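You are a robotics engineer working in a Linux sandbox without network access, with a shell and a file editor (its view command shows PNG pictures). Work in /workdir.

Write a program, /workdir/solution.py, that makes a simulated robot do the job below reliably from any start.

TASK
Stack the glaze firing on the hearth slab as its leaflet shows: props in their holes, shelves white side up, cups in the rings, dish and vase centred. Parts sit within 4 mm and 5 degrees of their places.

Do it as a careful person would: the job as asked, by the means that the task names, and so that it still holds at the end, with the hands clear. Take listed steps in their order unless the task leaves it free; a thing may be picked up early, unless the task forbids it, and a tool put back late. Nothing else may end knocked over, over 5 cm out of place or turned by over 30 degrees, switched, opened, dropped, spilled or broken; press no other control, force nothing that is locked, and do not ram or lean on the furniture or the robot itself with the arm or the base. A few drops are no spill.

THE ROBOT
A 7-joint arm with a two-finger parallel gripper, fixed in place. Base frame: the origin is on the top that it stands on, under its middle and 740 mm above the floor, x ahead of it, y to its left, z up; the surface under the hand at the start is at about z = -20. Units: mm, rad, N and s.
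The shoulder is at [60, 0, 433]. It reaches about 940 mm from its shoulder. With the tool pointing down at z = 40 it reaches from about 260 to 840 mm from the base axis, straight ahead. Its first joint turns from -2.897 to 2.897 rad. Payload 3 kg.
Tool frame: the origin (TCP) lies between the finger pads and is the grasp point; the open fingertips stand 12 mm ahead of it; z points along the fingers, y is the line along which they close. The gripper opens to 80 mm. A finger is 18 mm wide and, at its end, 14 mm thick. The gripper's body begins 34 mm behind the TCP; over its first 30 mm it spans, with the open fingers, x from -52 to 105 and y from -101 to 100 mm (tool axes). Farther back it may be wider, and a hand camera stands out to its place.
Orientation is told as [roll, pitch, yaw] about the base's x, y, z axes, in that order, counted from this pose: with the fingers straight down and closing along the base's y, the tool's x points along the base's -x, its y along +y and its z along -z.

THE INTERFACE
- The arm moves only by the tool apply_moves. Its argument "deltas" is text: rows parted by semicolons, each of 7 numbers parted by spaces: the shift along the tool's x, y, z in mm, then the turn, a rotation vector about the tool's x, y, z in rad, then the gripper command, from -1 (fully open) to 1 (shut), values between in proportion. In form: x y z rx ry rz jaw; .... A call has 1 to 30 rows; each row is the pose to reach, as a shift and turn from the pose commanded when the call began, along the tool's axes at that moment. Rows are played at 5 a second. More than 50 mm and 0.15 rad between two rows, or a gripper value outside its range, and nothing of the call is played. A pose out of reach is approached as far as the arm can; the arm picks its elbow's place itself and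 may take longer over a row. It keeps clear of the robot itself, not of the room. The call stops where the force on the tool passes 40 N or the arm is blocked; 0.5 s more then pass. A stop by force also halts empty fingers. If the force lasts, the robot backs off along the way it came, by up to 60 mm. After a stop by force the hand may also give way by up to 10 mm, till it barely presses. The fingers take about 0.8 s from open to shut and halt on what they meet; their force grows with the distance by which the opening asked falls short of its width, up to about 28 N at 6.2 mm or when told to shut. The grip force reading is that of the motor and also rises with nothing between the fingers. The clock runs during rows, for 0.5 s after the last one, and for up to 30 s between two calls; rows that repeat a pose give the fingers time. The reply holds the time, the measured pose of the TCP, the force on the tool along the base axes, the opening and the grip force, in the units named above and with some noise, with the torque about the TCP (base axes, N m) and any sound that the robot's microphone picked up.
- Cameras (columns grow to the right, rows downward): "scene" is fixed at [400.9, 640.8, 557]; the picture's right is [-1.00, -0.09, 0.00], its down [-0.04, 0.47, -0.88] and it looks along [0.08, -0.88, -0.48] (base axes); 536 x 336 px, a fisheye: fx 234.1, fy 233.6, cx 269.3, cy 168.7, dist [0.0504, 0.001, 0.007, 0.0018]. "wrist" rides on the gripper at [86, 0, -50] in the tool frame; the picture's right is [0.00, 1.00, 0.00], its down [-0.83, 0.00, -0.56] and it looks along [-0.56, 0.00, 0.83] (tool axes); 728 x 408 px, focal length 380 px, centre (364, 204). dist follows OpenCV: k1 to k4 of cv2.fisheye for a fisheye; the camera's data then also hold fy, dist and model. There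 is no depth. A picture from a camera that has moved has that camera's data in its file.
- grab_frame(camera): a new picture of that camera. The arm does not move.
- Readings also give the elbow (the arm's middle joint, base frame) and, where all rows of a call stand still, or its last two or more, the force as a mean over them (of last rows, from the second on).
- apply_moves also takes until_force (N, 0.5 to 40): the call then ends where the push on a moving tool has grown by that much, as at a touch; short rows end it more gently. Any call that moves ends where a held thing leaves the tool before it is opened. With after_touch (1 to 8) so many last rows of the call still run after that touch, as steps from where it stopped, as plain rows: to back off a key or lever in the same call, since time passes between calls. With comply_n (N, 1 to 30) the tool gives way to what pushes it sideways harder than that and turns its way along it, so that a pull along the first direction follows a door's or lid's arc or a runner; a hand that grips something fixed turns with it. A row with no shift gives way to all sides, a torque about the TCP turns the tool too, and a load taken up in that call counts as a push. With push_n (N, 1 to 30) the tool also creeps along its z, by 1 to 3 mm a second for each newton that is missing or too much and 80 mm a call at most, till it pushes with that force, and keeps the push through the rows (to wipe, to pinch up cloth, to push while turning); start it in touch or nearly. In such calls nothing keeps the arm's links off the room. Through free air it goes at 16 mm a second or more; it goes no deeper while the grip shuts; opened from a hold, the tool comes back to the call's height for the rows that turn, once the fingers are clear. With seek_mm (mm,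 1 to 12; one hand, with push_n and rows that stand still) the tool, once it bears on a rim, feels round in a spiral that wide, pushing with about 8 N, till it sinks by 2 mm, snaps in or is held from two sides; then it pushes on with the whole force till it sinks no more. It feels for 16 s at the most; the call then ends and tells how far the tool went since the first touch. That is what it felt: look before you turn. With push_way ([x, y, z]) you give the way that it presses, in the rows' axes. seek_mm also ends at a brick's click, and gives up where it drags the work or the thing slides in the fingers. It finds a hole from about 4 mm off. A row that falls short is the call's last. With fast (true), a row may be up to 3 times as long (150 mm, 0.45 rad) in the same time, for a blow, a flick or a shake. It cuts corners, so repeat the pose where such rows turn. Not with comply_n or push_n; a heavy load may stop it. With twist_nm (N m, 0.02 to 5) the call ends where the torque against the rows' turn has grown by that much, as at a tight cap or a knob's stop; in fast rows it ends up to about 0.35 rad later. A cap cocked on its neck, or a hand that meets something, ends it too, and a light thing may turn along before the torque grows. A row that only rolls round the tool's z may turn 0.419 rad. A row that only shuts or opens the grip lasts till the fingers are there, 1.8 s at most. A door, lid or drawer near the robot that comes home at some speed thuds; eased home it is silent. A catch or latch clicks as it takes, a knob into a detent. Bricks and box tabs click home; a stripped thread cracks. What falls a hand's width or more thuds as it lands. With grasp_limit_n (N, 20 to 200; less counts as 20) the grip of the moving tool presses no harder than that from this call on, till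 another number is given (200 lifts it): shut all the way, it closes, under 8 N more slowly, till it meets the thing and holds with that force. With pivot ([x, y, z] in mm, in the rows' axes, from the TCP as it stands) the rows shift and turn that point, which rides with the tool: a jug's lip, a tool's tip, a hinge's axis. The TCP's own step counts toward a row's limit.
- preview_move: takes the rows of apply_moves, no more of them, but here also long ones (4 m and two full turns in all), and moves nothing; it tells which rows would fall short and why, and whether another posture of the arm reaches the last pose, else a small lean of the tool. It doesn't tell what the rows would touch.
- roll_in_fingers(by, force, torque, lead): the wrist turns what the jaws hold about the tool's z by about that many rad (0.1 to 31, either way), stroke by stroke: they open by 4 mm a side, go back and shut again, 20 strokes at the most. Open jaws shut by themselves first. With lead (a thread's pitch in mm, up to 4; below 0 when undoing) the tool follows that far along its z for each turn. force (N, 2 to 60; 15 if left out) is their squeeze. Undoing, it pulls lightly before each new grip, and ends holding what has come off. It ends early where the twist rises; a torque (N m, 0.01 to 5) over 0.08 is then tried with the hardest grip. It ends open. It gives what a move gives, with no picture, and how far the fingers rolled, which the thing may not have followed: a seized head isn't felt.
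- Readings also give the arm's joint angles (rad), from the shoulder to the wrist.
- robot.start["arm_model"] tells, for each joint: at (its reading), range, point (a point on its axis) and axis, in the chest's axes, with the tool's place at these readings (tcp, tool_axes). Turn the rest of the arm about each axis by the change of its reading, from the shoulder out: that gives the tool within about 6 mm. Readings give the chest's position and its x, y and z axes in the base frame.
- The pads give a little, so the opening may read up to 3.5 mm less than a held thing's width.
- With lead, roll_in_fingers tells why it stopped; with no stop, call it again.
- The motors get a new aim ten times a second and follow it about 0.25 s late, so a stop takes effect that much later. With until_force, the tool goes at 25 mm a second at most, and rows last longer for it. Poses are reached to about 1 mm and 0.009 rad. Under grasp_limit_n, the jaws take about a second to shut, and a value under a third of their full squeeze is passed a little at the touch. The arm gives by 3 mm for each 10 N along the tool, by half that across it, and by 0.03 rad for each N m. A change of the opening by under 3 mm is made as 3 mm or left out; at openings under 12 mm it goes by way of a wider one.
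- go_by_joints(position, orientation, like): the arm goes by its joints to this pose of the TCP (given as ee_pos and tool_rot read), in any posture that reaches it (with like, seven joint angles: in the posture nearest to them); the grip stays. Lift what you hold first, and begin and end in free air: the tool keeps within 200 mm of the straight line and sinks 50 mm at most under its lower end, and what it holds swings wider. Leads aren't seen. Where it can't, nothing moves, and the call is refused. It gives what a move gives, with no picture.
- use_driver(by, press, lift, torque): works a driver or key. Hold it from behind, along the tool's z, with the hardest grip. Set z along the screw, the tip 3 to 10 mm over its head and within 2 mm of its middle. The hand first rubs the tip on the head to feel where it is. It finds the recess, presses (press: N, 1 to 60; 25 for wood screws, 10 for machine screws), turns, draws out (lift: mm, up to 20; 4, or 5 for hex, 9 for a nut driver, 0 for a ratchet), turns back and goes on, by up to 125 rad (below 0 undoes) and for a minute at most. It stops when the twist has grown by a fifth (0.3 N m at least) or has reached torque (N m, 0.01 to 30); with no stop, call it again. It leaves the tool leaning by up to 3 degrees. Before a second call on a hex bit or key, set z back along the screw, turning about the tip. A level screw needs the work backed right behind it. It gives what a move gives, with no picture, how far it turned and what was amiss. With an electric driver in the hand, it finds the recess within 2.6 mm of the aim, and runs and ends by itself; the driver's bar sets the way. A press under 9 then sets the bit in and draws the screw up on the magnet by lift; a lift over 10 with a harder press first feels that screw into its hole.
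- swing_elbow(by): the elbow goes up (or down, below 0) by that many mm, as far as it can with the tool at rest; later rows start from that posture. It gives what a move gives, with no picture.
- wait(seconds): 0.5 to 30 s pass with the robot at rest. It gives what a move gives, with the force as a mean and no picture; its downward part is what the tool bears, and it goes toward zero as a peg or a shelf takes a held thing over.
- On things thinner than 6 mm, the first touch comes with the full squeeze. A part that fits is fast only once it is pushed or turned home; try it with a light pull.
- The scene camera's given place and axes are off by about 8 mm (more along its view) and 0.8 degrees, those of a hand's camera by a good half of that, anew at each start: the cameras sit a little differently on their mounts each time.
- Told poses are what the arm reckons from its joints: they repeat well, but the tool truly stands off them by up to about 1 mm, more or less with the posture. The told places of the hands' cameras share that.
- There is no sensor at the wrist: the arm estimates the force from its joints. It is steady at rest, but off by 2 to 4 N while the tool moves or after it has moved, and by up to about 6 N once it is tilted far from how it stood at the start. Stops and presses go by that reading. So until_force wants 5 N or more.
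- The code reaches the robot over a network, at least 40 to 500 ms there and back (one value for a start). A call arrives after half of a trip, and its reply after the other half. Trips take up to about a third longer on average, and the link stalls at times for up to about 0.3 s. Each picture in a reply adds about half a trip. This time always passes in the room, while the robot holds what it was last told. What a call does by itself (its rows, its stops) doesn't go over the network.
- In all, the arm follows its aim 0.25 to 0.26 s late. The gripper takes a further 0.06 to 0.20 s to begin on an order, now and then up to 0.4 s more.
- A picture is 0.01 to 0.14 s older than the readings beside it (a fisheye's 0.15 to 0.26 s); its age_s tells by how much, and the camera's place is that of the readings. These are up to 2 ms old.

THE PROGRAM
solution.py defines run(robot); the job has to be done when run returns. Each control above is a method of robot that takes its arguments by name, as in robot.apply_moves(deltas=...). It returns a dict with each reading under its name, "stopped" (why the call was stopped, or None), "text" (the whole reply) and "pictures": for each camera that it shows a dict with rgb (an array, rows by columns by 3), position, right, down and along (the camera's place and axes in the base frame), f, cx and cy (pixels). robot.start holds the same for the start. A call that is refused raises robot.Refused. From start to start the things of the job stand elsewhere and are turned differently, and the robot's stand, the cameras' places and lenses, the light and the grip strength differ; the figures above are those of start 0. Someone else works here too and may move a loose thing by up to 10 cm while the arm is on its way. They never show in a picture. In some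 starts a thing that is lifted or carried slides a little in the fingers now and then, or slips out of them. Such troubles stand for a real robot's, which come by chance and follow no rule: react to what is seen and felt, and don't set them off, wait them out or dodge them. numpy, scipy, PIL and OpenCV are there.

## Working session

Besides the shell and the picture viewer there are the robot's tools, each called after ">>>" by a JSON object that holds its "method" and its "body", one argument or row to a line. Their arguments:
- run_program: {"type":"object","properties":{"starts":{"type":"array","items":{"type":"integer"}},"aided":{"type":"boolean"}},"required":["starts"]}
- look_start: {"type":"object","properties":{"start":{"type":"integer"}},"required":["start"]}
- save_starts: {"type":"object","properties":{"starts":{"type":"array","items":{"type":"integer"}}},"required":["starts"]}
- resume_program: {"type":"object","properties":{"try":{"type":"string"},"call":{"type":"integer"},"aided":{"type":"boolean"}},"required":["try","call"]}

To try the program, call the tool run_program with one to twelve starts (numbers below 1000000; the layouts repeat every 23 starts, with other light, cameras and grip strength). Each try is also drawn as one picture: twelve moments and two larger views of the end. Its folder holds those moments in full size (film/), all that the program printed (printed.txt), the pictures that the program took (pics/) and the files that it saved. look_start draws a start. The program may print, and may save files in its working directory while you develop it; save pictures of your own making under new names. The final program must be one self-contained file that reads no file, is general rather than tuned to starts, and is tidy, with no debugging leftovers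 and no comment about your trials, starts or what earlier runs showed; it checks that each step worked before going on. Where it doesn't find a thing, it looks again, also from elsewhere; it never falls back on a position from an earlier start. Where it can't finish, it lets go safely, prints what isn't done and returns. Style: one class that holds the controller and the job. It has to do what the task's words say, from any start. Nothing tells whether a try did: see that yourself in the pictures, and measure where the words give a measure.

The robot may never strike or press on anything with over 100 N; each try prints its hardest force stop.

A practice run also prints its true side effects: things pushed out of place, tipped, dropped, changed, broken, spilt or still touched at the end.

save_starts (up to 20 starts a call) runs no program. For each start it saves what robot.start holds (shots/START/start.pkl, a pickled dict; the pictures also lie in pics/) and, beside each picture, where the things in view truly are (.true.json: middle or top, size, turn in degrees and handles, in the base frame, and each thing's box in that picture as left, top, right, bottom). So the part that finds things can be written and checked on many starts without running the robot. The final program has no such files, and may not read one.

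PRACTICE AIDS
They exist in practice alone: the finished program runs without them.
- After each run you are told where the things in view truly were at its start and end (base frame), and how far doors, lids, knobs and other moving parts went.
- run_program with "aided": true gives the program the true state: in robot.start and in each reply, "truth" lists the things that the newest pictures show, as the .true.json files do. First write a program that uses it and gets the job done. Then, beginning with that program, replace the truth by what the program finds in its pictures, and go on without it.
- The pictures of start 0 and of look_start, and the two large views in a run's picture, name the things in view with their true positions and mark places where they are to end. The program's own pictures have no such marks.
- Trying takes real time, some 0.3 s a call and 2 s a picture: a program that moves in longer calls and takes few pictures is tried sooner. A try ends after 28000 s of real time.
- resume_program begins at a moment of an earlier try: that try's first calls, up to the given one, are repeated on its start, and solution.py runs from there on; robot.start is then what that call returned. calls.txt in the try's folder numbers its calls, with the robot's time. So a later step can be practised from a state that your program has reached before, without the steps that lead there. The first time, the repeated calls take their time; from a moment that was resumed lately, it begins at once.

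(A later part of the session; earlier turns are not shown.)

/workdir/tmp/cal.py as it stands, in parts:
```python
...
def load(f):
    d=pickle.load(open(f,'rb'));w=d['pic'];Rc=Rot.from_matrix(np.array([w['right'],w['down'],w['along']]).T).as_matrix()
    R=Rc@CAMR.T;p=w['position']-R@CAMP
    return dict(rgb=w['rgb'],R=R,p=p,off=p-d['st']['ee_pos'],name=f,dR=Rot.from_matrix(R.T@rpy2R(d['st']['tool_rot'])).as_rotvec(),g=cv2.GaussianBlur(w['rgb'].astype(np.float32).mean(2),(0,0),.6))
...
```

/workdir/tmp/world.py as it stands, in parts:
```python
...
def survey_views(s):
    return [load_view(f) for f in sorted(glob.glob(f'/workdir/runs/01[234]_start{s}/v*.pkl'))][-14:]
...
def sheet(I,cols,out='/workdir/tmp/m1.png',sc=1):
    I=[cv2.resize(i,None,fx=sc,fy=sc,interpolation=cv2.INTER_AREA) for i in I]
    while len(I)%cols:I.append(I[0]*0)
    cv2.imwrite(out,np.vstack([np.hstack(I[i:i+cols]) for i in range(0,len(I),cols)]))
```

```bash
cd /workdir; cat src/p3_plan.py src/p4_ctrl.py
```

```text
# ---------------------------------------------------------------- grasps and ways

GRIP_DEPTHS = {"tall": (14, 22, 32), "short": (13, 20), "cup": (5, 10, 16), "dish": (6, 10), "vase": (7, 50)}
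SLACK, STAND_OFF = 13.0, 70.0


def shifted(pose, by):
    return body(pose.kind, pose.pos + by, pose.R)


def backed(tool, by):
    return shifted(tool, -by * tool.R[..., 2])


def inverse(pose, kind):
    return body(kind, -pose.pos @ pose.R, pose.R.T)


def gripping(point, along, closing, short_by=0.0):
    return body("tool", point - short_by * along, np.column_stack([np.cross(closing, along), closing, along]))


@functools.lru_cache(None)
def grips(kind):
    """The ways to hold a part, best first: the tool in the part's axes, the width held and a cost."""
    found = []
    if kind == "shelf":
        for angle, side in itertools.product(np.radians([135, 150, 165, 180]), (1, -1)):
            edge = SHELF_FLAT / np.cos((angle + 30 * DEG) % (60 * DEG) - 30 * DEG)
            tool = gripping((edge - 22) * heading(angle), -heading(angle), side * UP)
            found.append(Record(tool=tool, width=2 * SHELF_HALF, cost=2 * abs(angle - 165 * DEG)))
        return sorted(found, key=lambda grip: grip.cost)
    part = body(kind, np.zeros(3), np.eye(3))
    pad = np.array([(x, 0, z) for x in np.linspace(-9, 9, 7) for z in np.linspace(-9, 12, 15)])
    for depth, lean, short_by, side in itertools.product(
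            GRIP_DEPTHS[kind], np.radians(np.arange(0, 141, 10)), (0, 4, 7), (1, -1)):
        along = -np.array([np.sin(lean), 0, np.cos(lean)])
        tool = gripping((HALF[kind] - depth) * UP, along, np.array([0.0, side, 0]), short_by)
        x, _, z = to_world(tool, pad).T
        width = 2 * np.sqrt(np.max((radius_at(kind, z) ** 2 - x ** 2) * (z < HALF[kind])))
        ways = backed(tool, np.linspace(0, 40, 6)[:, None])
        if gap(ways.pos, ways.R, hand_balls(width + SLACK), [part]).min() > 3:
            spare = depth - short_by * np.cos(lean) - PEG * (kind in PROPS)
            cost = 0.8 * lean + 0.02 * short_by ** 2 * np.sin(lean) + 0.12 * max(8 - spare, 0) + 0.01 * short_by
            if spare > -1:
                found.append(Record(tool=tool, width=width, cost=cost))
    return sorted(found, key=lambda grip: grip.cost)


def turned_copies(thing, both_ends=False):
    """The poses in which a part looks the same."""
    turns = rot(2, np.arange(0, 360, 120 if thing.kind == "shelf" else 10) * DEG)
    if both_ends and thing.kind in PROPS:
        turns = np.concatenate([turns, rot(0, np.pi) @ turns])
    return body(thing.kind, np.tile(thing.pos, (len(turns), 1)), thing.R @ turns)


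def tools_on(copies, grip):
    return body("tool", copies.pos + copies.R @ grip.tool.pos, copies.R @ grip.tool.R)


def tipped_shelves(goal, grip):
    """A shelf's poses with its far hole on the peg and the held side raised, as the wide hand needs."""
    copies, poses, tips = turned_copies(goal), [], np.radians([3, 5, 7, 9, 11, 14])
    for R, tip in itertools.product(copies.R, tips):
        near = unit(R @ grip.tool.pos)
        pivot = min(to_world(goal, HOLES - SHELF_HALF * UP), key=lambda hole: hole @ near) - 13.5 * near
        tipping = turn(np.cross(near, UP) * tip)
        poses.append((pivot + tipping @ (goal.pos - pivot), tipping @ R))
    return body("shelf", *zip(*poses)), np.tile(tips, 3)


def way_out(part, obstacles):
    """The shift that lifts a part off its place, as nearly straight up as its neighbours allow."""
    if part.kind == "shelf":
        normal = part.R[:, 2]
        return 70 * unit(UP - normal * normal[2]) if abs(normal[2]) < 0.7 else 45 * UP
    ways = np.vstack([UP] + [unit(UP + k * heading(np.arange(12) * 30 * DEG)) for k in (0.4, 1.0)])
    steps = np.array([10, 25, 40, 55])[:, None, None]
    gaps = gap(steps * ways, np.eye(3), np.pad(skin(part), ((0, 0), (0, 1))), obstacles)
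    return 55 * ways[np.argmax(np.minimum(gaps / [[4], [8], [10], [10]], 1).min(0) + 1.2 * ways[:, 2])]


def crowding(tools, width, opening, lift, obstacles):
    """A cost for how near the hand comes to things as it backs off open or lifts shut; inf at a touch."""
    back = backed(tools, np.array([0, 15, 32, 50, STAND_OFF])[:, None, None])
    up = shifted(tools, np.array([0.3, 0.65, 1])[:, None, None] * lift)
    cost = 0
    for fixed, least, ample in ((True, 2.0, 6.0), (False, 2.0, 11.0)):
        things = [thing for thing in obstacles if (thing.kind == "block") == fixed]
        room = np.minimum(gap(back.pos, tools.R, hand_balls(opening), things).min(0),
                          gap(up.pos, tools.R, hand_balls(width), things).min(0))
        cost = cost + np.where(room < least, np.inf, 3 * (np.maximum(ample - room, 0) / (ample - least)) ** 2)
    return cost


def strain(q):
    """A cost for postures near a joint's end, at full stretch or with the elbow far aside."""
    room = np.minimum(q - JOINT_LOW, JOINT_HIGH - q)
    return ((np.maximum(0.3 - room, 0) ** 2).sum(-1) * 12 + 8 * np.maximum(0.95 - q[..., 3], 0) ** 2
            + 0.5 * q[..., 2] ** 2 + 3 * np.maximum(0.3 - q[..., 1], 0) * np.abs(q[..., 2]))


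def ranked_postures(tool, near, obstacles):
    """The postures for a pose that keep the arm clear, and their costs, best first."""
    q = postures(tool)
    q = q[q[:, 3] > STRETCHED]
    if not len(q):
        return q, np.zeros(0)
    room = arm_gap(q, obstacles)
    cost = strain(q) + 0.2 * norm(q - near) + 2 * (np.maximum(30 - room, 0) / 24) ** 2
    order = [i for i in np.argsort(cost) if room[i] > 6]
    return q[order], cost[order]


def best_stand(copies, grip, opening, lift, costs, near, obstacles, limit):
    """The cheapest way for the hand to be at one of a part's poses, with its postures there."""
    tools = tools_on(copies, grip)
    flange = norm(tools.pos - WRIST[2] * tools.R[..., 2] - SHOULDER)
    chosen = np.flatnonzero((tools.R[:, 2, 2] < 0.1) & (flange < 806) & (costs < limit))
    if not len(chosen):
        return None
    tools = body("tool", tools.pos[chosen], tools.R[chosen])
    costs = costs[chosen] + crowding(tools, grip.width, opening, lift, obstacles)
    if copies.kind != "shelf":
        costs = costs + 0.6 * tilt_of(-tools.R[..., 2]) ** 2
    best = None
    for i in np.argsort(costs):
        if costs[i] >= limit:
            break
        tool = body("tool", tools.pos[i], tools.R[i])
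        for q, cost in list(zip(*ranked_postures(tool, near, obstacles)))[:12:4]:
            if costs[i] + cost >= limit:
                break
            ends = [follow(q, backed(tool, STAND_OFF)), follow(q, shifted(tool, lift))]
            if all(end is not None for end in ends) and arm_gap(np.array(ends), obstacles).min() > 6:
                limit = costs[i] + cost
                best = Record(tool=tool, q=q, q_back=ends[0], q_up=ends[1], lift=lift, opening=opening,
                              cost=limit, part=body(copies.kind, copies.pos[chosen[i]], copies.R[chosen[i]]))
    return best


def plan_take(part, grip, lift, near, obstacles, limit=np.inf):
    copies = turned_copies(part, both_ends=True)
    if part.kind == "shelf":
        obstacles = [thing for thing in obstacles if thing.kind != "block" or thing.name != "rack"]
    return best_stand(copies, grip, grip.width + SLACK, lift, np.zeros(len(copies.R)), near, obstacles, limit)


def plan_put(goal, grip, near, obstacles, limit=np.inf):
    if goal.kind == "shelf":
        copies, tips = tipped_shelves(goal, grip)
        return best_stand(copies, grip, 46.0, 35 * UP, 14 * tips, near, obstacles, limit)
    copies = turned_copies(goal)
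    return best_stand(copies, grip, grip.width + 10, 45 * UP, np.zeros(len(copies.R)), near, obstacles, limit)


def plan_move(part, goal, near, obstacles, limit=np.inf):
    """The cheapest grip with which a part can be both taken and set at a goal, or None."""
    lift, best = way_out(part, obstacles), None
    for grip in grips(part.kind):
        if grip.cost >= limit:
            break
        take = plan_take(part, grip, lift, near, obstacles, limit - grip.cost)
        put = take and plan_put(goal, grip, take.q, obstacles, limit - grip.cost - take.cost)
        if put:
            best = Record(part=part, goal=goal, grip=grip, take=take, put=put, cost=grip.cost + take.cost + put.cost)
            limit = best.cost - 0.15
    return best


def route(start, goal, cover, obstacles, ceiling):
    """Postures that lead by straight joint motions to a goal, soon rising over the ceiling; or None."""
    ends = np.array([start, goal])
    end_tools = tool_at(ends)

    def rooms(q, tools):
        return np.array([gap(tools.pos, tools.R, cover, obstacles), arm_gap(q, obstacles),
                         gap(tools.pos, tools.R, cover, [ceiling])])

    def clear(a, b, ease):
        q = np.linspace(a, b, int(np.abs(a - b).max() / 0.035) + 3)
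        tools = tool_at(q)
        way = np.minimum(norm(tools.pos[:, None] - end_tools.pos), 300 * norm(q[:, None] - ends) - 3)
        wanted = (end_rooms[:, None] - 2 + np.array([0.12, 0.05, 0.3])[:, None, None] * way * ease).min(2)
        return (rooms(q, tools) > np.minimum(wanted, np.array([[28], [16], [10]]) * ease)).all()

    end_rooms = rooms(ends, end_tools)
    end_rooms -= 0.2 * np.abs(end_rooms)
    if clear(start, goal, 1.0):
        return [goal]
    random = np.random.default_rng(0)
    for attempt in range(400):
        spread = 0.004 * max(attempt - 16, 0)
        shares = np.array([[0.5]] if attempt % 2 == 0 else [[0.08], [0.92]])
        vias = start + shares * (goal - start) + random.normal(0, min(spread, 0.5), (len(shares), 7))
        vias[:, 1] -= 0.07 * (attempt % 16 // 2 + 1)
        way = [start, *vias, goal]
        if within_limits(vias).all() and all(clear(a, b, 1 - attempt / 500) for a, b in zip(way, way[1:])):
            return way[1:]
    return None


def viewpoints(target, direction, reach, wide, near, cover, obstacles):
    """Postures from which the camera sees a target about as asked, best first.

    The camera is to look along a direction from so far off, with the picture's long side
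    along the direction `wide` if one is given.
    """
    random, count = np.random.default_rng(1), 2500
    spread = random.uniform(0.2, 1, (count, 1))
    ray = unit(unit(np.array(direction, float)) + random.normal(0, 0.3, (count, 3)) * spread)
    far = reach * np.exp(random.normal(0, 0.2, (count, 1)) * spread)
    side = random.normal(size=(count, 3))
    if wide is not None:
        side = 0.4 * spread * side + np.outer(random.choice([-1, 1], count), wide)
    down = unit(np.cross(ray, side))
    aside = random.normal(0, 0.12, (count, 3)) * spread * [1, 1.5, 0]
    R = np.stack([np.cross(down, ray), down, ray], -1) @ turn(aside - [0.06, 0, 0]) @ CAMERA_AXES.T
    pos = target - far * ray - R @ CAMERA_AT
    costs = (4 * norm(ray - unit(np.array(direction, float))) + 3 * np.abs(np.log(far[:, 0] / reach))
             + 2 * norm(aside) + 0.5 * (1 + R[:, 2, 2]))
    if wide is not None:
        costs += 2 * np.abs(down @ wide)
    costs[(norm(pos - WRIST[2] * R[..., 2] - SHOULDER) > 795) | (gap(pos, R, cover, obstacles) < 25)] = np.inf
    found = []
    for i in np.argsort(costs)[:np.isfinite(costs).sum()]:
        q, cost = ranked_postures(body("tool", pos[i], R[i]), near, obstacles)
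        if len(q):
            found.append((costs[i] + 0.6 * cost[0] + 0.15 * norm(q[0] - near), q[0]))
        if len(found) >= 25:
            break
    return [q for _, q in sorted(found, key=lambda entry: entry[0])]

# ---------------------------------------------------------------- the controller and the job

SAFE_Z = 350.0
# Views in the board's frame: a target, the way to look, the distance and the axis that lies across the picture.
SLAB_VIEWS = [((0, 0, 17), (-0.6, -0.2, -1), 260, 1), ((0, 0, 17), (0, -0.6, -1), 220, 0),
              ((0, 0, 17), (0.6, 0, -1), 240, 1), ((0, 0, 17), (0, 0.5, -1), 200, 0)]
BENCH_VIEWS = ([((x, -95, 0), (0, 0.28, -1), 360, 0) for x in (-320, -100, 130, 340)]
               + [((340, -80, 0), (-0.3, 0, -1), 330, 1), ((230, 30, 0), (0.7, 0, -1), 320, 1)]
               + [((x, -25, 0), (0, -0.35, -1), 360, 0) for x in (340, 130, -100, -320)])


class Setback(Exception):
    """A step did not work; the job goes on after a fresh look."""


class KilnStacker:
    def __init__(self, robot):
        self.robot = robot
        self.opening = 80.0
        self.load = None
        self.board = self.slab = None
        self.parts, self.views = [], []
        self.mount = np.zeros(7)
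        self.note(robot.start)
        self.camera_drift = told_tool(robot.start["pictures"]["wrist"]).pos - self.tool.pos

    # ------------------------------------------------------------ moving

    def note(self, reply):
        self.q = np.array(reply["joint angles"], float)
        self.tool = body("tool", reply["ee_pos"], Rotation.from_euler("xyz", reply["tool_rot"]).as_matrix() @ TOOL_DOWN)
        self.width, self.force = reply["gripper_width"], np.array(reply["ft_force"], float)
        self.stopped = reply.get("stopped")

    def play(self, rows, **options):
        """Plays rows of a pose and an opening."""
        text = []
        for pose, opening in rows:
            step = relative(self.tool, pose)
            text.append(" ".join(f"{value:.4f}" for value in (*step.pos, *turn_of(step.R), 1 - opening / 40)))
        self.opening = rows[-1][1]
        self.note(self.robot.apply_moves(deltas=";".join(text), **options))

    def glide(self, *poses, step=25.0, **options):
        """Moves the tool through poses along straight lines."""
        rows, last = [], self.tool
        for pose in poses:
            twist = turn_of(last.R.T @ pose.R)
            count = int(max(norm(pose.pos - last.pos) / step, norm(twist) / 0.08)) + 1
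            rows += [(body("tool", last.pos + share * (pose.pos - last.pos), last.R @ turn(share * twist)),
                      self.opening) for share in np.linspace(0, 1, count + 1)[1:]]
            last = pose
        for first in range(0, len(rows), 30):
            self.play(rows[first:first + 30], **options)
            if self.stopped:
                break

    def set_fingers(self, *openings):
        self.play([(self.tool, float(np.clip(opening, 0, 80))) for opening in openings])

    def obstacles(self, *but):
        return furniture(self.board, self.slab) + [part for part in self.parts if all(part is not b for b in but)]

    def cover(self):
        return hand_balls(self.width, self.load)

    def swing(self, goal, depth=0):
        """One straight motion of the joints, in halves where the arm would not go it at once."""
        tools = tool_at(np.linspace(self.q, goal, 9))
        straight = np.linspace(tools.pos[0], tools.pos[-1], 9)
        if norm(tools.pos - straight).max() < 120 and tools.pos[:, 2].min() > straight[:, 2].min() - 35:
            try:
                orientation = Rotation.from_matrix(tools.R[-1] @ TOOL_DOWN).as_euler("xyz")
                self.note(self.robot.go_by_joints(position=tools.pos[-1].tolist(), orientation=orientation.tolist(),
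                                                  like=goal.tolist()))
                if self.stopped or np.abs(self.q - goal).max() > 0.35:
                    raise Setback(f"the arm did not get there ({self.stopped})")
                return
            except self.robot.Refused:
                if depth > 2:
                    return self.glide(*[body("tool", p, R) for p, R in zip(tools.pos[1:], tools.R[1:])])
        self.swing((self.q + goal) / 2, depth + 1)
        self.swing(goal, depth + 1)

    def travel(self, goal):
        """Goes to a posture by a way that keeps clear of everything known; False if there is none."""
        if np.abs(goal - self.q).max() < 0.02:
            return True
        ceiling = block(self.board, [-480, -260, -60], [500, 180, 85])
        way = route(self.q, goal, self.cover(), self.obstacles(), ceiling)
        for q in way or []:
            self.swing(q)
        return way is not None

    def aim(self, target, direction, reach, wide=None):
        """Takes the camera to where it sees a target about as asked; False if it can't get there."""
        options = viewpoints(target, direction, reach, wide, self.q, self.cover(), self.obstacles())
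        return any(self.travel(q) for q in options[:4])

    def picture(self, told=None):
        told = told or self.robot.grab_frame(camera="wrist")["pictures"]["wrist"]
        return develop(Record(rgb=told["rgb"], tool=shifted(told_tool(told), -self.camera_drift), width=self.width,
                              f=told["f"], centre=np.array([told["cx"], told["cy"]]) - 0.5))

    # ------------------------------------------------------------ looking

    def find_slab(self):
        """Looks round from a safe height till the slab shows."""
        found = spot_slab(self.picture(self.robot.start["pictures"]["wrist"]), self.mount)
        self.glide(shifted(self.tool, max(SAFE_Z - self.tool.pos[2], 0) * UP), step=40)
        first = last = np.arctan2(self.tool.pos[1], self.tool.pos[0])
        yaw = 0.0
        for radius, aside in itertools.product((400, 520), np.radians([0, 35, -35, 70, -70, 110, -110])):
            if found:
                break
            bearing = np.clip(first + aside, -1.6, 2.4)
            shares = np.linspace(0, 1, int(abs(bearing - last) / 0.3) + 2)[1:]
            self.glide(*[body("tool", radius * heading(last + share * (bearing - last)) + SAFE_Z * UP,
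                              rot(2, yaw + share * (bearing - yaw)) @ TOOL_DOWN) for share in shares], step=45)
            last = yaw = bearing
            found = spot_slab(self.picture(), self.mount)
        if not found:
            raise Setback("the hearth slab is nowhere in sight")
        self.slab, self.board = found, body("board", found.pos * [1, 1, 0], found.R)

    def look_from(self, spots):
        """Pictures of places on the board, each given as a target, a direction and a distance."""
        views = []
        for target, direction, reach, wide in spots:
            wide = None if wide is None else self.board.R[:, wide]
            if self.aim(to_world(self.board, target), self.board.R @ direction, reach, wide):
                views.append(self.picture())
        return views
```

```bash
cd /workdir; cat tmp/world.py tmp/dev_lib.py tmp/dev1.py tmp/r.py tmp/t10.py
```

```text
import sys,json,time,pickle,glob;sys.path.insert(0,'/workdir/tmp')
import os
exec(''.join(open('/workdir/src/'+f).read() for f in('p0_head.py','p1_geom.py','p2_vision.py','p3_plan.py') if os.path.exists('/workdir/src/'+f)))
np.set_printoptions(precision=2,suppress=True,linewidth=170)
from lay import things
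def kind_of(t):
    n=t['name']
    if n=='kiln shelf': return 'shelf'
    if 'prop' in n: return n.split()[0]
    if 'glazed' in n: return n.split()[-1]
def part_of(t,board=None):
    k=kind_of(t);a=np.radians(t['yaw']-90);tl=np.radians(t['tilt'])
    R=frame_along(heading(a)*np.sin(tl)+UP*np.cos(tl))
    if k=='shelf': R=board.R@rot(0,80*DEG)@rot(2,-90*DEG)
    return body(k,t['centre'],R)
def layout(s):
    T=things(s);sh=np.array(sorted([t['centre'] for t in T if t['name']=='kiln shelf'])[0])
    Rb=rot(2,135*DEG);c=sh-Rb@[285,133,0];c[2]=0
    c=Rb@(np.round(Rb.T@c/10)*10)
    board=body('f',c,Rb);slab=body('slab',c+[0,0,17],Rb)
    P=[]
    for t in T:
        if kind_of(t) and kind_of(t)!='shelf':
            p=part_of(t,board)
            if not any(norm(p.pos-o.pos)<3 for o in P):P.append(p)
    P+=[carried(board,body('shelf',[285,y,71.3],rot(0,80*DEG)@rot(2,-90*DEG))) for y in RACK_YS]
    return board,slab,P
def goals(slab):
    G=[('tall',h+35*UP) for h in HOLES]+[('cup',h+20*UP) for h in RINGS]+[('shelf',75*UP)]+[('short',h+102.5*UP) for h in HOLES]+[('dish',95*UP),('shelf',130*UP),('vase',176*UP)]
    return [carried(slab,body(k,p,np.eye(3))) for k,p in G]
def start_view(s):
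    st=pickle.load(open(f'/workdir/shots/{s}/start.pkl','rb'));w=st['pictures']['wrist']
    return develop(Record(rgb=w['rgb'],tool=body('tool',st['ee_pos'],told_tool(w).R),width=80,f=w['f'],centre=np.array([363.5,203.5])))
def load_view(f):
    d=pickle.load(open(f,'rb'))
    return develop(Record(rgb=d['rgb'],tool=body('tool',d['pos'],d['R']),width=d['width'],f=380.4,centre=np.array([363.5,203.5]),truth=d.get('truth'),name=f))
def survey_views(s):
    return [load_view(f) for f in sorted(glob.glob(f'/workdir/runs/01[234]_start{s}/v*.pkl'))][-14:]
def draw(view,mount,things=(),res=None,sc=1):
    im=cv2.resize(view.rgb[...,::-1].copy(),None,fx=sc,fy=sc,interpolation=cv2.INTER_CUBIC);c=camera_of(view,mount)
    dot=lambda p,col:cv2.circle(im,tuple(np.clip((p+.5)*sc*8-4,-1e5,1e5).astype(int).tolist()),8,col,-1,cv2.LINE_AA,3)
    for t in things:
        P=to_world(t,outline(t,c)[0])
        for p in project(c,P[in_sight(view,c,P,[o for o in things if o is not t])]):dot(p,(0,0,255))
    if res:
        for e in res.edges:
            if e.view is view:
                for p,w in zip(e.pixels,e.weight): dot(p,(0,255,0) if w>.5 else (255,0,0))
    return im
def sheet(I,cols,out='/workdir/tmp/m1.png',sc=1):
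    I=[cv2.resize(i,None,fx=sc,fy=sc,interpolation=cv2.INTER_AREA) for i in I]
    while len(I)%cols:I.append(I[0]*0)
    cv2.imwrite(out,np.vstack([np.hstack(I[i:i+cols]) for i in range(0,len(I),cols)]))

import pickle,time
np.set_printoptions(precision=2,suppress=True,linewidth=170)
class Spy:
    def __init__(s,r): s.r=r;s.start=r.start;s.Refused=r.Refused;s.last=r.start;s.truth=r.start.get('truth')
    def go_by_joints(s,**k):
        try: s.last=s.r.go_by_joints(**k);return s.last
        except s.r.Refused as e: print('REFUSED',np.array(s.last['joint angles']),np.array(k['like']),str(e)[:90]);raise
    def apply_moves(s,**k): s.last=s.r.apply_moves(**k);return s.last
    def wait(s,**k): s.last=s.r.wait(**k);return s.last
    def grab_frame(s,**k):
        o=s.r.grab_frame(**k);s.truth=o.get('truth');return o
class Dev(KilnStacker):
    n=0
    def picture(s,told=None):
        v=super().picture(told)
        pickle.dump(dict(rgb=v.rgb,pos=v.tool.pos,R=v.tool.R,width=v.width,truth=s.robot.truth,t=s.robot.last['t']),open('v%03d.pkl'%s.n,'wb'));v.n=s.n;s.n+=1
        return v

import pickle
np.set_printoptions(precision=2,suppress=True,linewidth=170)
def kind_of(t):
    n=t['name']
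    if n=='kiln shelf': return 'shelf'
    if 'prop' in n: return n.split()[0]
    if 'glazed' in n: return n.split()[-1]
def part_of(t,board=None):
    k=kind_of(t);a=np.radians(t['yaw']-90);tl=np.radians(t['tilt'])
    R=frame_along(heading(a)*np.sin(tl)+UP*np.cos(tl))
    if k=='shelf': R=board.R@rot(0,80*DEG)@rot(2,-90*DEG)
    return body(k,t['centre'],R)
def goals(slab):
    G=[('tall',h+35*UP) for h in HOLES]+[('cup',h+20*UP) for h in RINGS]+[('shelf',75*UP)]+[('short',h+102.5*UP) for h in HOLES]+[('dish',95*UP),('shelf',130*UP),('vase',176*UP)]
    return [carried(slab,body(k,p,np.eye(3))) for k,p in G]
class Dev(KilnStacker):
    n=0
    def note(s,r):
        super().note(r);s.t=r['t'];s.reply=r
    def log(s,what,want=None,q=None):
        m='%6.1f %-9s F%s w%.1f'%(s.t,what,s.force.round(1),s.width)
        if want is not None: m+=' e%s r%s'%((s.tool.pos-want.pos).round(1),(turn_of(s.tool.R@want.R.T)*1000).round())
        if q is not None: m+=' dq%.2f'%np.abs(s.q-q).max()
        print(m,s.stopped or '',s.reply.get('sound') or '')
    def shot(s,name):
        o=s.robot.grab_frame(camera='wrist');v=s.picture(o['pictures']['wrist']);s.truth=o.get('truth')
        pickle.dump(dict(rgb=v.rgb,pos=v.tool.pos,R=v.tool.R,width=v.width,truth=s.truth,name=name),open('v%03d_%s.pkl'%(s.n,name),'wb'));s.n+=1
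    def true(s,kind,pos):
        c=[t for t in s.truth if kind_of(t)==kind]
        return min(c,key=lambda t:norm(t['centre']-pos)) if c else None
    def setup(s):
        T=s.robot.start['truth'];Rb=rot(2,135*DEG)
        sh=np.array(sorted([t['centre'] for t in T if t['name']=='kiln shelf'])[0]);c=sh-Rb@[285,133,0];c[2]=0
        c=Rb@(np.round(Rb.T@c/10)*10);s.board=body('f',c,Rb);s.slab=body('slab',c+[0,0,17],Rb)
        s.parts=[carried(s.board,body('shelf',[285,y,71.3],rot(0,80*DEG)@rot(2,-90*DEG))) for y in RACK_YS];s.add(T)
    def add(s,T):
        for t in T:
            if kind_of(t) and kind_of(t)!='shelf':
                p=part_of(t)
                if not any(norm(p.pos-o.pos)<5 for o in s.parts):s.parts.append(p)
    def job(s,g):
        best=None
        for p in s.parts:
            if p.kind==g.kind and not hasattr(p,'done'): best=plan_move(p,g,s.q,s.obstacles(p),best.cost if best else np.inf) or best
        if not best: print('no plan',g.kind);return
        pl=best;p=pl.part;tk,pt=pl.take,pl.put
        print('--',g.kind,to_local(s.board,p.pos).round(),'lean %.0f'%(tilt_of(-pl.grip.tool.R[:,2])/DEG),pl.grip.tool.pos.round(),'cost %.1f w%.1f tip %.0f'%(pl.cost,pl.grip.width,tilt_of(pt.part.R[:,2])/DEG))
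        if not s.travel(tk.q_back): print('no way');return
        s.set_fingers(tk.opening);s.log('pre',backed(tk.tool,STAND_OFF),tk.q_back);s.shot('pre')
        s.glide(backed(tk.tool,20));s.glide(tk.tool,step=6,until_force=14);s.log('at',tk.tool,tk.q)
        s.set_fingers(0);s.log('shut',tk.tool)
        s.load=relative(s.tool,tk.part);s.parts=[o for o in s.parts if o is not p]
        s.glide(shifted(s.tool,tk.lift*.2),step=6);s.glide(shifted(tk.tool,tk.lift));s.log('lift',shifted(tk.tool,tk.lift),tk.q_up)
        if not s.travel(pt.q_up): print('no way2');return
        s.log('above',shifted(pt.tool,pt.lift),pt.q_up);s.shot('held')
        L=carried(s.tool,s.load);t=s.true(g.kind,L.pos);print('   held',t and (t['centre']-L.pos,t['tilt'],t['yaw']),'tilt want %.1f'%(tilt_of(L.R[:,2])/DEG))
        s.glide(shifted(pt.tool,8*UP),step=15);s.log('near',shifted(pt.tool,8*UP));s.shot('near')
        s.glide(shifted(pt.tool,-1*UP),step=1.5,until_force=8);s.log('down',pt.tool,pt.q)
        if g.kind=='shelf': s.set_fingers(*np.arange(13,47,3))
        else: s.set_fingers(pt.opening)
        s.load=None;s.log('open')
        s.glide(backed(pt.tool,STAND_OFF),step=18);s.log('back',backed(pt.tool,STAND_OFF),pt.q_back);s.shot('post')
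        t=s.true(g.kind,g.pos);print('   placed',t and (t['centre']-g.pos,t['tilt']))
        g.done=True;s.parts.append(g)
def run(robot):
    d=Dev(robot);d.setup()
    d.parts.append(block(d.board,[-480,-260,-60],[500,180,85]))
    for x in(-250,250):
        d.aim(to_world(d.board,[x,-40,0]),d.board.R@[0,-.2,-1],380,d.board.R[:,0]);d.shot('s');d.log('survey');
        u=d.parts.pop(next(i for i,p in enumerate(d.parts) if p.kind=='block'));d.add(d.truth);d.parts.append(u)
    d.parts=[p for p in d.parts if p.kind!='block']
    print(len(d.parts))
    for g in goals(d.slab): d.job(g)
def run(robot):
    t0=time.time();d=Dev(Spy(robot));d.find_slab();n=d.n
    d.parts=[carried(d.board,body('shelf',[285,y,71.3],rot(0,80*DEG)@rot(2,-90*DEG))) for y in RACK_YS]+[block(d.board,[-480,-260,-60],[500,180,85])]
    A=d.look_from(SLAB_VIEWS);B=d.look_from(BENCH_VIEWS)
    print(n,len(A),len(B),'real %.0f cpu %.0f'%(time.time()-t0,time.process_time()))
from world import *
out={}
for s in range(23):
    V=survey_views(s);b,sl,P=layout(s);t=time.time()
    r=spot_slab(V[1],np.zeros(7));m=np.zeros(7)
    ms=(8,8,10,.012,.012,.012,2)
    f=fit(r,V[:4],m,[],(10,10,.05,.001,.001,.003),(12,8,5,3),mount_slack=(8,8,10,.003,.003,.003,.3))
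    g=fit(f.thing,V,f.mount,P[-2:],(10,10,.05,.001,.001,.03),(6,4,2.5,1.5,1),mount_slack=ms)
    per=np.array([(lambda h:h.thing.pos-g.thing.pos)(fit(g.thing,[v],g.mount,[],(3,3,3,.001,.001,.01),(1.5,1))) for v in V[:4]])
    print(s,g.mount[:3],g.mount[3:6]*1000,'%.1f'%g.mount[6],'slab',g.thing.pos-sl.pos,turn_of(g.thing.R@sl.R.T)*1000,'share %.2f'%g.share,'per',np.abs(per).max(0),'%.1fs'%(time.time()-t))
    out[s]=(g.mount,g.thing.pos,g.thing.R)
pickle.dump(out,open('tmp/mounts.pkl','wb'))
```

```bash
cd /workdir; cat > tmp/t16.py <<'E'
from world import *
s=int(sys.argv[1])
V=survey_views(s)
sheet([v.rgb[...,::-1] for v in V[2:]],3,sc=0.85)
E
cd tmp && python3 t16.py 2; cat t14.py t15.py lay.py
```

```text
from world import *
M=pickle.load(open('tmp/mounts.pkl','rb'));out={}
names=['prop','cup','dish','vase','table','board','slab','holder','rack','shelf','leaflet','none','blue']
for s in range(23):
    b,sl,P=layout(s);V=survey_views(s);m=M[s][0];F=furniture(b,sl);A=[]
    for i,v in enumerate(V[4:]):
        c=camera_of(v,m);y,x=np.mgrid[0:408:2,0:728:2];rays=np.stack([(x-363.5)/c.f,(y-203.5)/c.f,np.ones(x.shape)],-1)@c.R.T
        T=F+P+fingers(v);L,W=first_hit(c.pos,rays,T)
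        nm=[t.name if t.kind=='block' else 'prop' if t.kind in PROPS else t.kind for t in T]+['none'];lab=np.array([names.index(n) if n in names else -1 for n in nm])[W]
        X=to_local(b,c.pos+rays*np.minimum(L,1e4)[...,None]);lab[(lab==4)&(X[...,0]>457)]=12;lab[(lab==4)&(X[...,1]>185)]=-1
        ok=(ndimage.minimum_filter(lab,3)==ndimage.maximum_filter(lab,3))&(lab>=0)
        rgb=cv2.GaussianBlur(v.rgb.astype('f4'),(0,0),1)[::2,::2]
        A.append(np.c_[rgb[ok],lab[ok],np.full(ok.sum(),i)])
    out[s]=np.vstack(A).astype('f4')
pickle.dump(out,open('tmp/cols.pkl','wb'))
import pickle,numpy as np,cv2
D=pickle.load(open('tmp/cols.pkl','rb'));I=[]
cols={7:(0,80,160),5:(0,190,230),6:(120,230,230),4:(160,100,0),12:(255,0,120),0:(0,0,0),1:(255,160,0),2:(0,170,0),3:(200,0,255)}
np.set_printoptions(precision=2,suppress=True,linewidth=170)
for s,A in D.items():
    L=np.log(A[:,:3]+2);f=np.c_[L[:,0]-L[:,2],L[:,1]-(L[:,0]+L[:,2])/2]
    im=np.full((260,400,3),255,np.uint8);ref=np.median(f[A[:,3]==6],0)
    for k,c in cols.items():
        B=f[A[:,3]==k];B=B[np.random.permutation(len(B))[:2500]]-ref
        x=np.clip(250+B[:,0]*190,0,399).astype(int);y=np.clip(150-B[:,1]*380,0,259).astype(int);im[y,x]=c
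    cv2.putText(im,str(s),(3,15),0,.5,(0,0,0));I.append(im)
    print(s,ref,*[np.median(f[A[:,3]==k],0)-ref for k in(5,4,0,1,2,3)],np.median(A[A[:,3]==6,:3],0).round())
I.append(im*0);cv2.imwrite('tmp/m1.png',np.vstack([np.hstack(I[i:i+4]) for i in range(0,24,4)]))
import json,numpy as np,pickle,cv2
U=np.array([-1,1,0])/2**.5;V=np.array([1,1,0])/2**.5
def things(s):
    T={}
    for c in('scene','wrist'):
        for t in json.load(open(f'shots/{s}/pics/000_{c}.true.json'))['things']:
            T[(t['name'],tuple(t['centre']))]=t
    return list(T.values())
if __name__=='__main__':
  M=np.full((6*290,4*480,3),255,np.uint8)
  for s in range(23):
    T=things(s);sh=sorted([t['centre'] for t in T if t['name']=='kiln shelf'])[0]
    slab=np.array(sh)+[292,-111,0]
    ox,oy=(s%4)*480+240,(s//4)*290+125
    P=lambda u,v:(int(ox+u*.45),int(oy+v*.45))
    cv2.rectangle(M,P(-400,-155),P(400,165),(0,150,200));cv2.rectangle(M,P(-100,-100),P(100,100),(0,0,0));cv2.rectangle(M,P(165,50),P(380,160),(0,60,160))
    cv2.putText(M,'%d u%.0f v%.0f'%(s,slab@U,slab@V),(ox-230,oy-105),0,.5,(0,0,0))
    for t in T:
        c=np.array(t['centre'])-slab;u,v=c@U,c@V;n=t['name']
        col={'tall':(0,0,0),'shor':(130,130,130)}.get(n[:4]) or {'cup':(255,100,0),'dish':(0,180,0),'vase':(200,0,255)}.get(n.split()[-1])
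        if n=='kiln shelf': cv2.line(M,P(u-92,v),P(u+92,v),(0,100,200),3)
        elif col:
            r=t['size'][0]/2
            if t['tilt']>5:
                a=np.radians(t['yaw']-90);d=np.array([np.cos(a),np.sin(a),0])*t['size'][2]/2*np.sin(np.radians(t['tilt']))
                cv2.line(M,P(u-d@U,v-d@V),P(u+d@U,v+d@V),col,int(r*.7));cv2.circle(M,P(u+d@U,v+d@V),3,(0,0,255),-1)
            else: cv2.circle(M,P(u,v),int(r*.45),col,-1)
            D=np.linalg.norm(np.array(t['centre'])-[60,0,433])
            cv2.putText(M,'%d'%D+('/%d'%t['tilt'] if t['tilt'] and t['tilt']!=90 else ''),P(u+15,v+35),0,.35,(0,0,255) if D>880 else (0,0,0))
        else:
            if n not in('hearth slab','kiln board') : print(s,n,round(u),round(v),t['yaw'],end='; ')
  cv2.imwrite('tmp/lay.png',M)
```

View /workdir/tmp/m1.png

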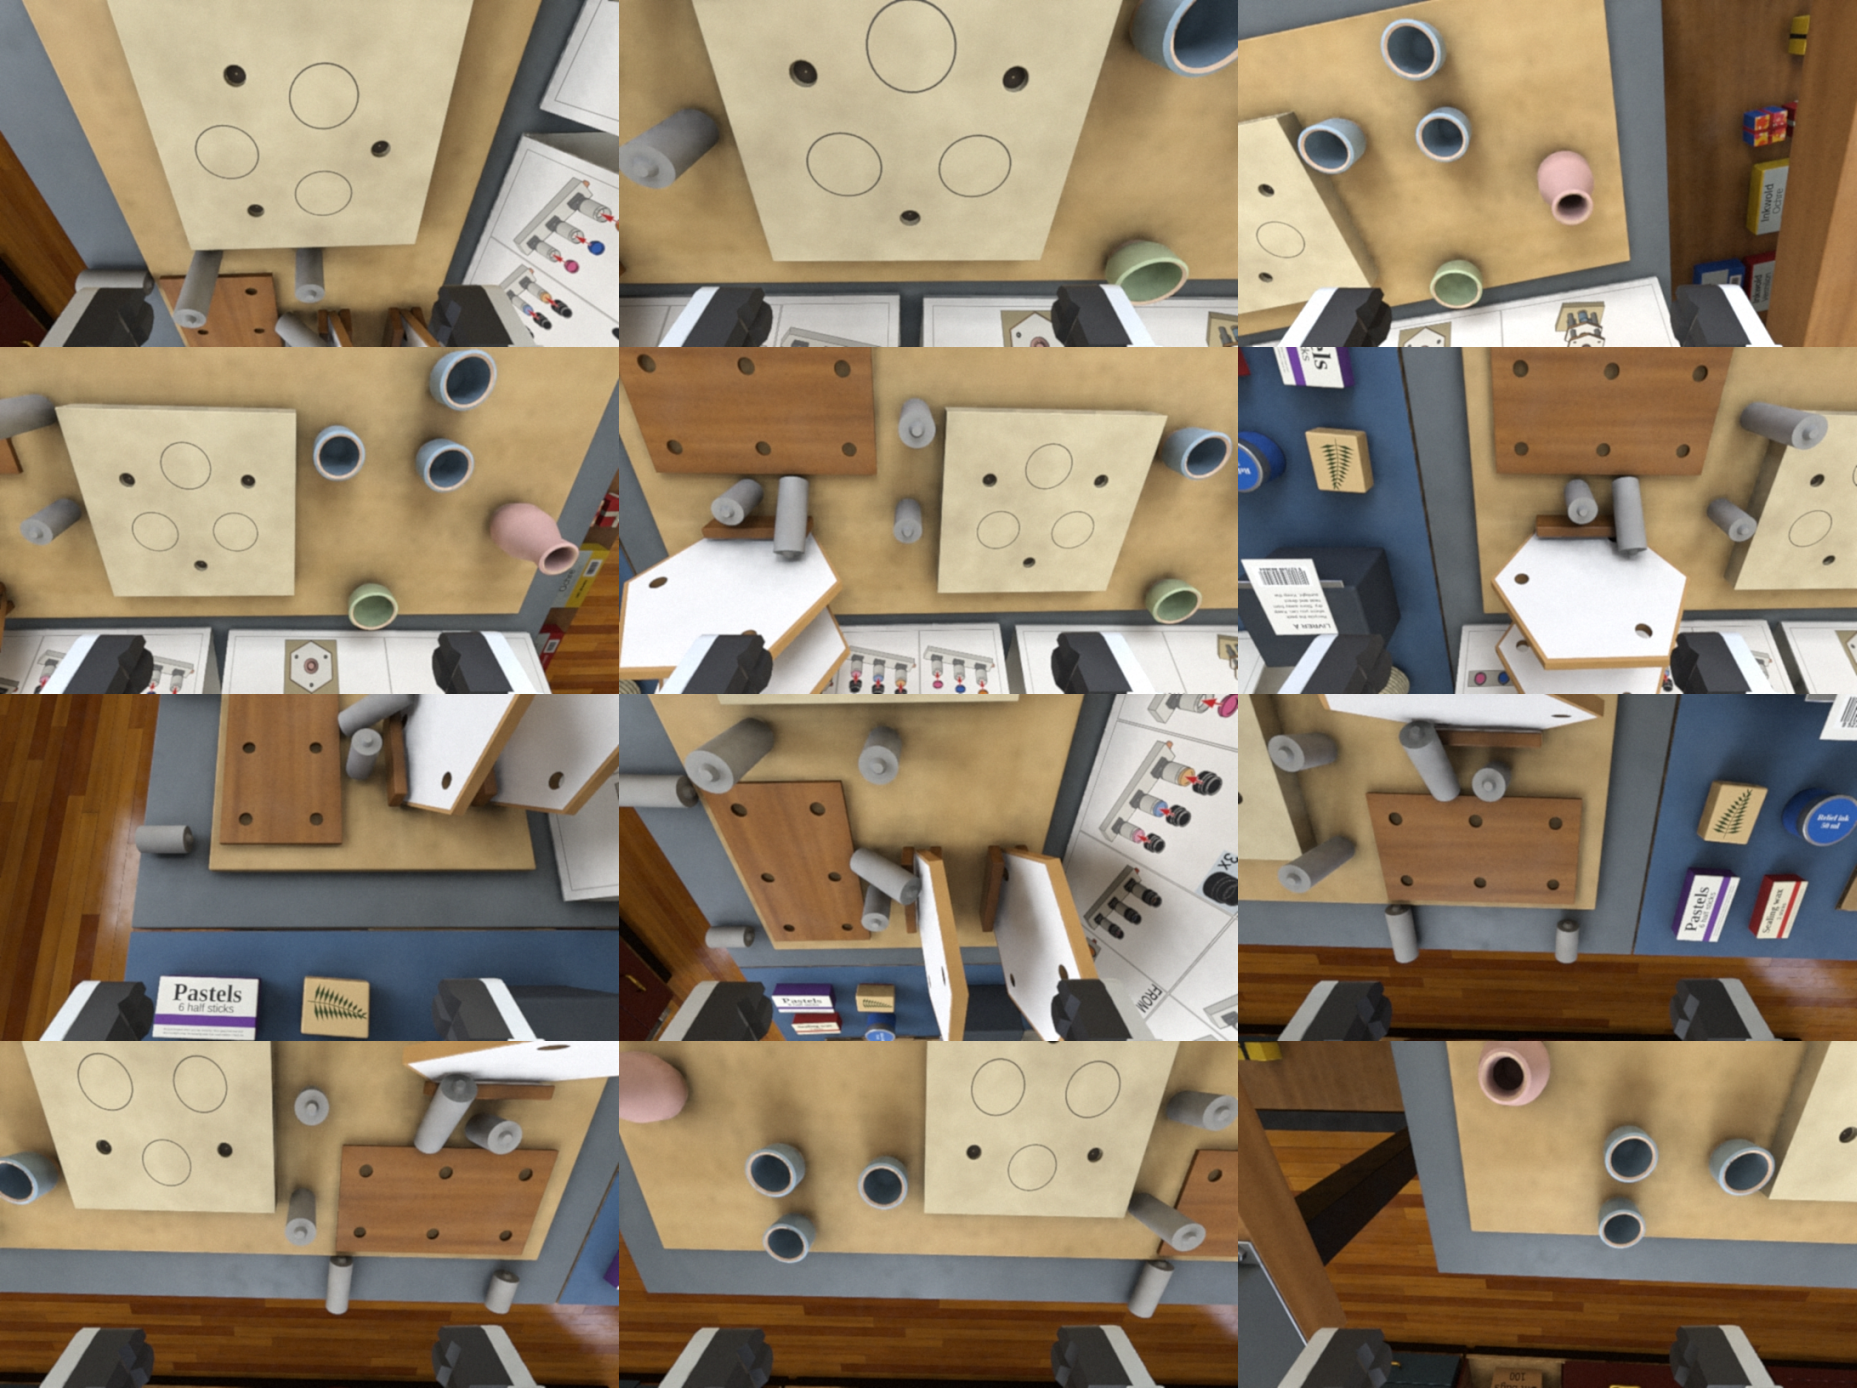

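```bash
cd /workdir; cat > tmp/t17.py <<'E'
import pickle,numpy as np
np.set_printoptions(precision=3,suppress=True,linewidth=170)
D=pickle.load(open('tmp/cols.pkl','rb'));C={k:[] for k in range(13)}
for s,A in D.items():
    L=np.log(A[:,:3]+2);f=np.c_[L[:,0]-L[:,2],L[:,1]-(L[:,0]+L[:,2])/2,L.mean(1)]
    ref=np.median(f[A[:,3]==6],0)
    if s<6: print(s,[round(float(np.median(f[(A[:,3]==5)&(A[:,4]==i),2])-ref[2]),2) for i in range(10)])
    for k in C:
        B=f[A[:,3]==k];C[k].append(B[np.random.permutation(len(B))[:1500]]-ref)
names=['prop','cup','dish','vase','table','board','slab','holder','rack','shelf','leaflet','none','blue']
def gmm(X,K):
    r=np.random.default_rng(0);m=X[np.argsort(X[:,0]+X[:,2]*.3)[((np.arange(K)+.5)/K*len(X)).astype(int)]];v=np.tile(X.var(0),(K,1));w=np.ones(K)/K
    for _ in range(100):
        p=w*np.exp(-.5*((X[:,None]-m)**2/v).sum(-1))/np.sqrt(v.prod(1));p=p/(p.sum(1,keepdims=True)+3)
        w=p.sum(0);m=p.T@X/w[:,None];v=(p[...,None]*(X[:,None]-m)**2).sum(0)/w[:,None];w=w/w.sum()
    return np.c_[w,m,np.sqrt(v)]
for k in (0,1,2,3,4,5,7,8,9):
    X=np.vstack(C[k]);print(names[k]);print(gmm(X,3 if k in(0,1) else 2))
E
python3 tmp/t17.py
```

```text
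0 [-0.21, -0.22, -0.25, -0.32, -0.45, -0.28, -0.37, -0.26, -0.29, -0.27]
1 [-0.27, -0.22, -0.42, -0.46, -0.34, -0.41, -0.25, -0.17, -0.16, -0.17]
2 [-0.18, -0.28, -0.27, -0.32, -0.43, -0.36, -0.41, -0.29, -0.28, -0.23]
3 [-0.35, -0.24, -0.34, -0.35, -0.4, -0.32, -0.36, -0.28, -0.22, -0.29]
4 [-0.15, -0.33, -0.31, -0.3, -0.26, -0.41, -0.32, -0.37, -0.31, -0.32]
5 [-0.17, -0.35, -0.29, -0.33, -0.45, -0.45, -0.4, -0.4, -0.29, -0.26]
prop
[[ 0.251 -0.07  -0.04  -0.782  0.045  0.011  0.222]
 [ 0.341 -0.209 -0.059 -0.491  0.046  0.01   0.191]
 [ 0.407 -0.231 -0.055 -0.208  0.017  0.004  0.077]]
cup
[[ 0.32  -0.579 -0.029 -1.215  0.056  0.011  0.215]
 [ 0.173 -0.432 -0.04  -0.212  0.053  0.008  0.147]
 [ 0.506 -0.203 -0.044 -0.512  0.164  0.021  0.308]]
dish
[[ 0.441 -0.05   0.138 -0.825  0.043  0.015  0.15 ]
 [ 0.559  0.03   0.062 -0.463  0.138  0.04   0.278]]
vase
[[ 0.194  0.233 -0.063 -0.743  0.086  0.07   0.258]
 [ 0.806  0.043 -0.134 -0.272  0.068  0.017  0.153]]
table
[[ 0.186 -0.332 -0.052 -0.778  0.034  0.008  0.215]
 [ 0.814 -0.362 -0.053 -0.542  0.018  0.005  0.101]]
board
[[ 0.477  0.247  0.027 -0.228  0.023  0.006  0.076]
 [ 0.523  0.299  0.036 -0.419  0.029  0.007  0.155]]
holder
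[[ 0.452  0.514 -0.018 -0.645  0.044  0.013  0.09 ]
 [ 0.548  0.614  0.007 -0.712  0.041  0.012  0.083]]
rack
[[ 0.157  0.016 -0.073 -1.13   0.179  0.011  0.289]
 [ 0.843  0.57  -0.007 -1.103  0.131  0.034  0.272]]
shelf
[[ 0.392 -0.124 -0.062 -0.312  0.072  0.008  0.224]
 [ 0.608 -0.26  -0.063  0.146  0.019  0.007  0.094]]
```

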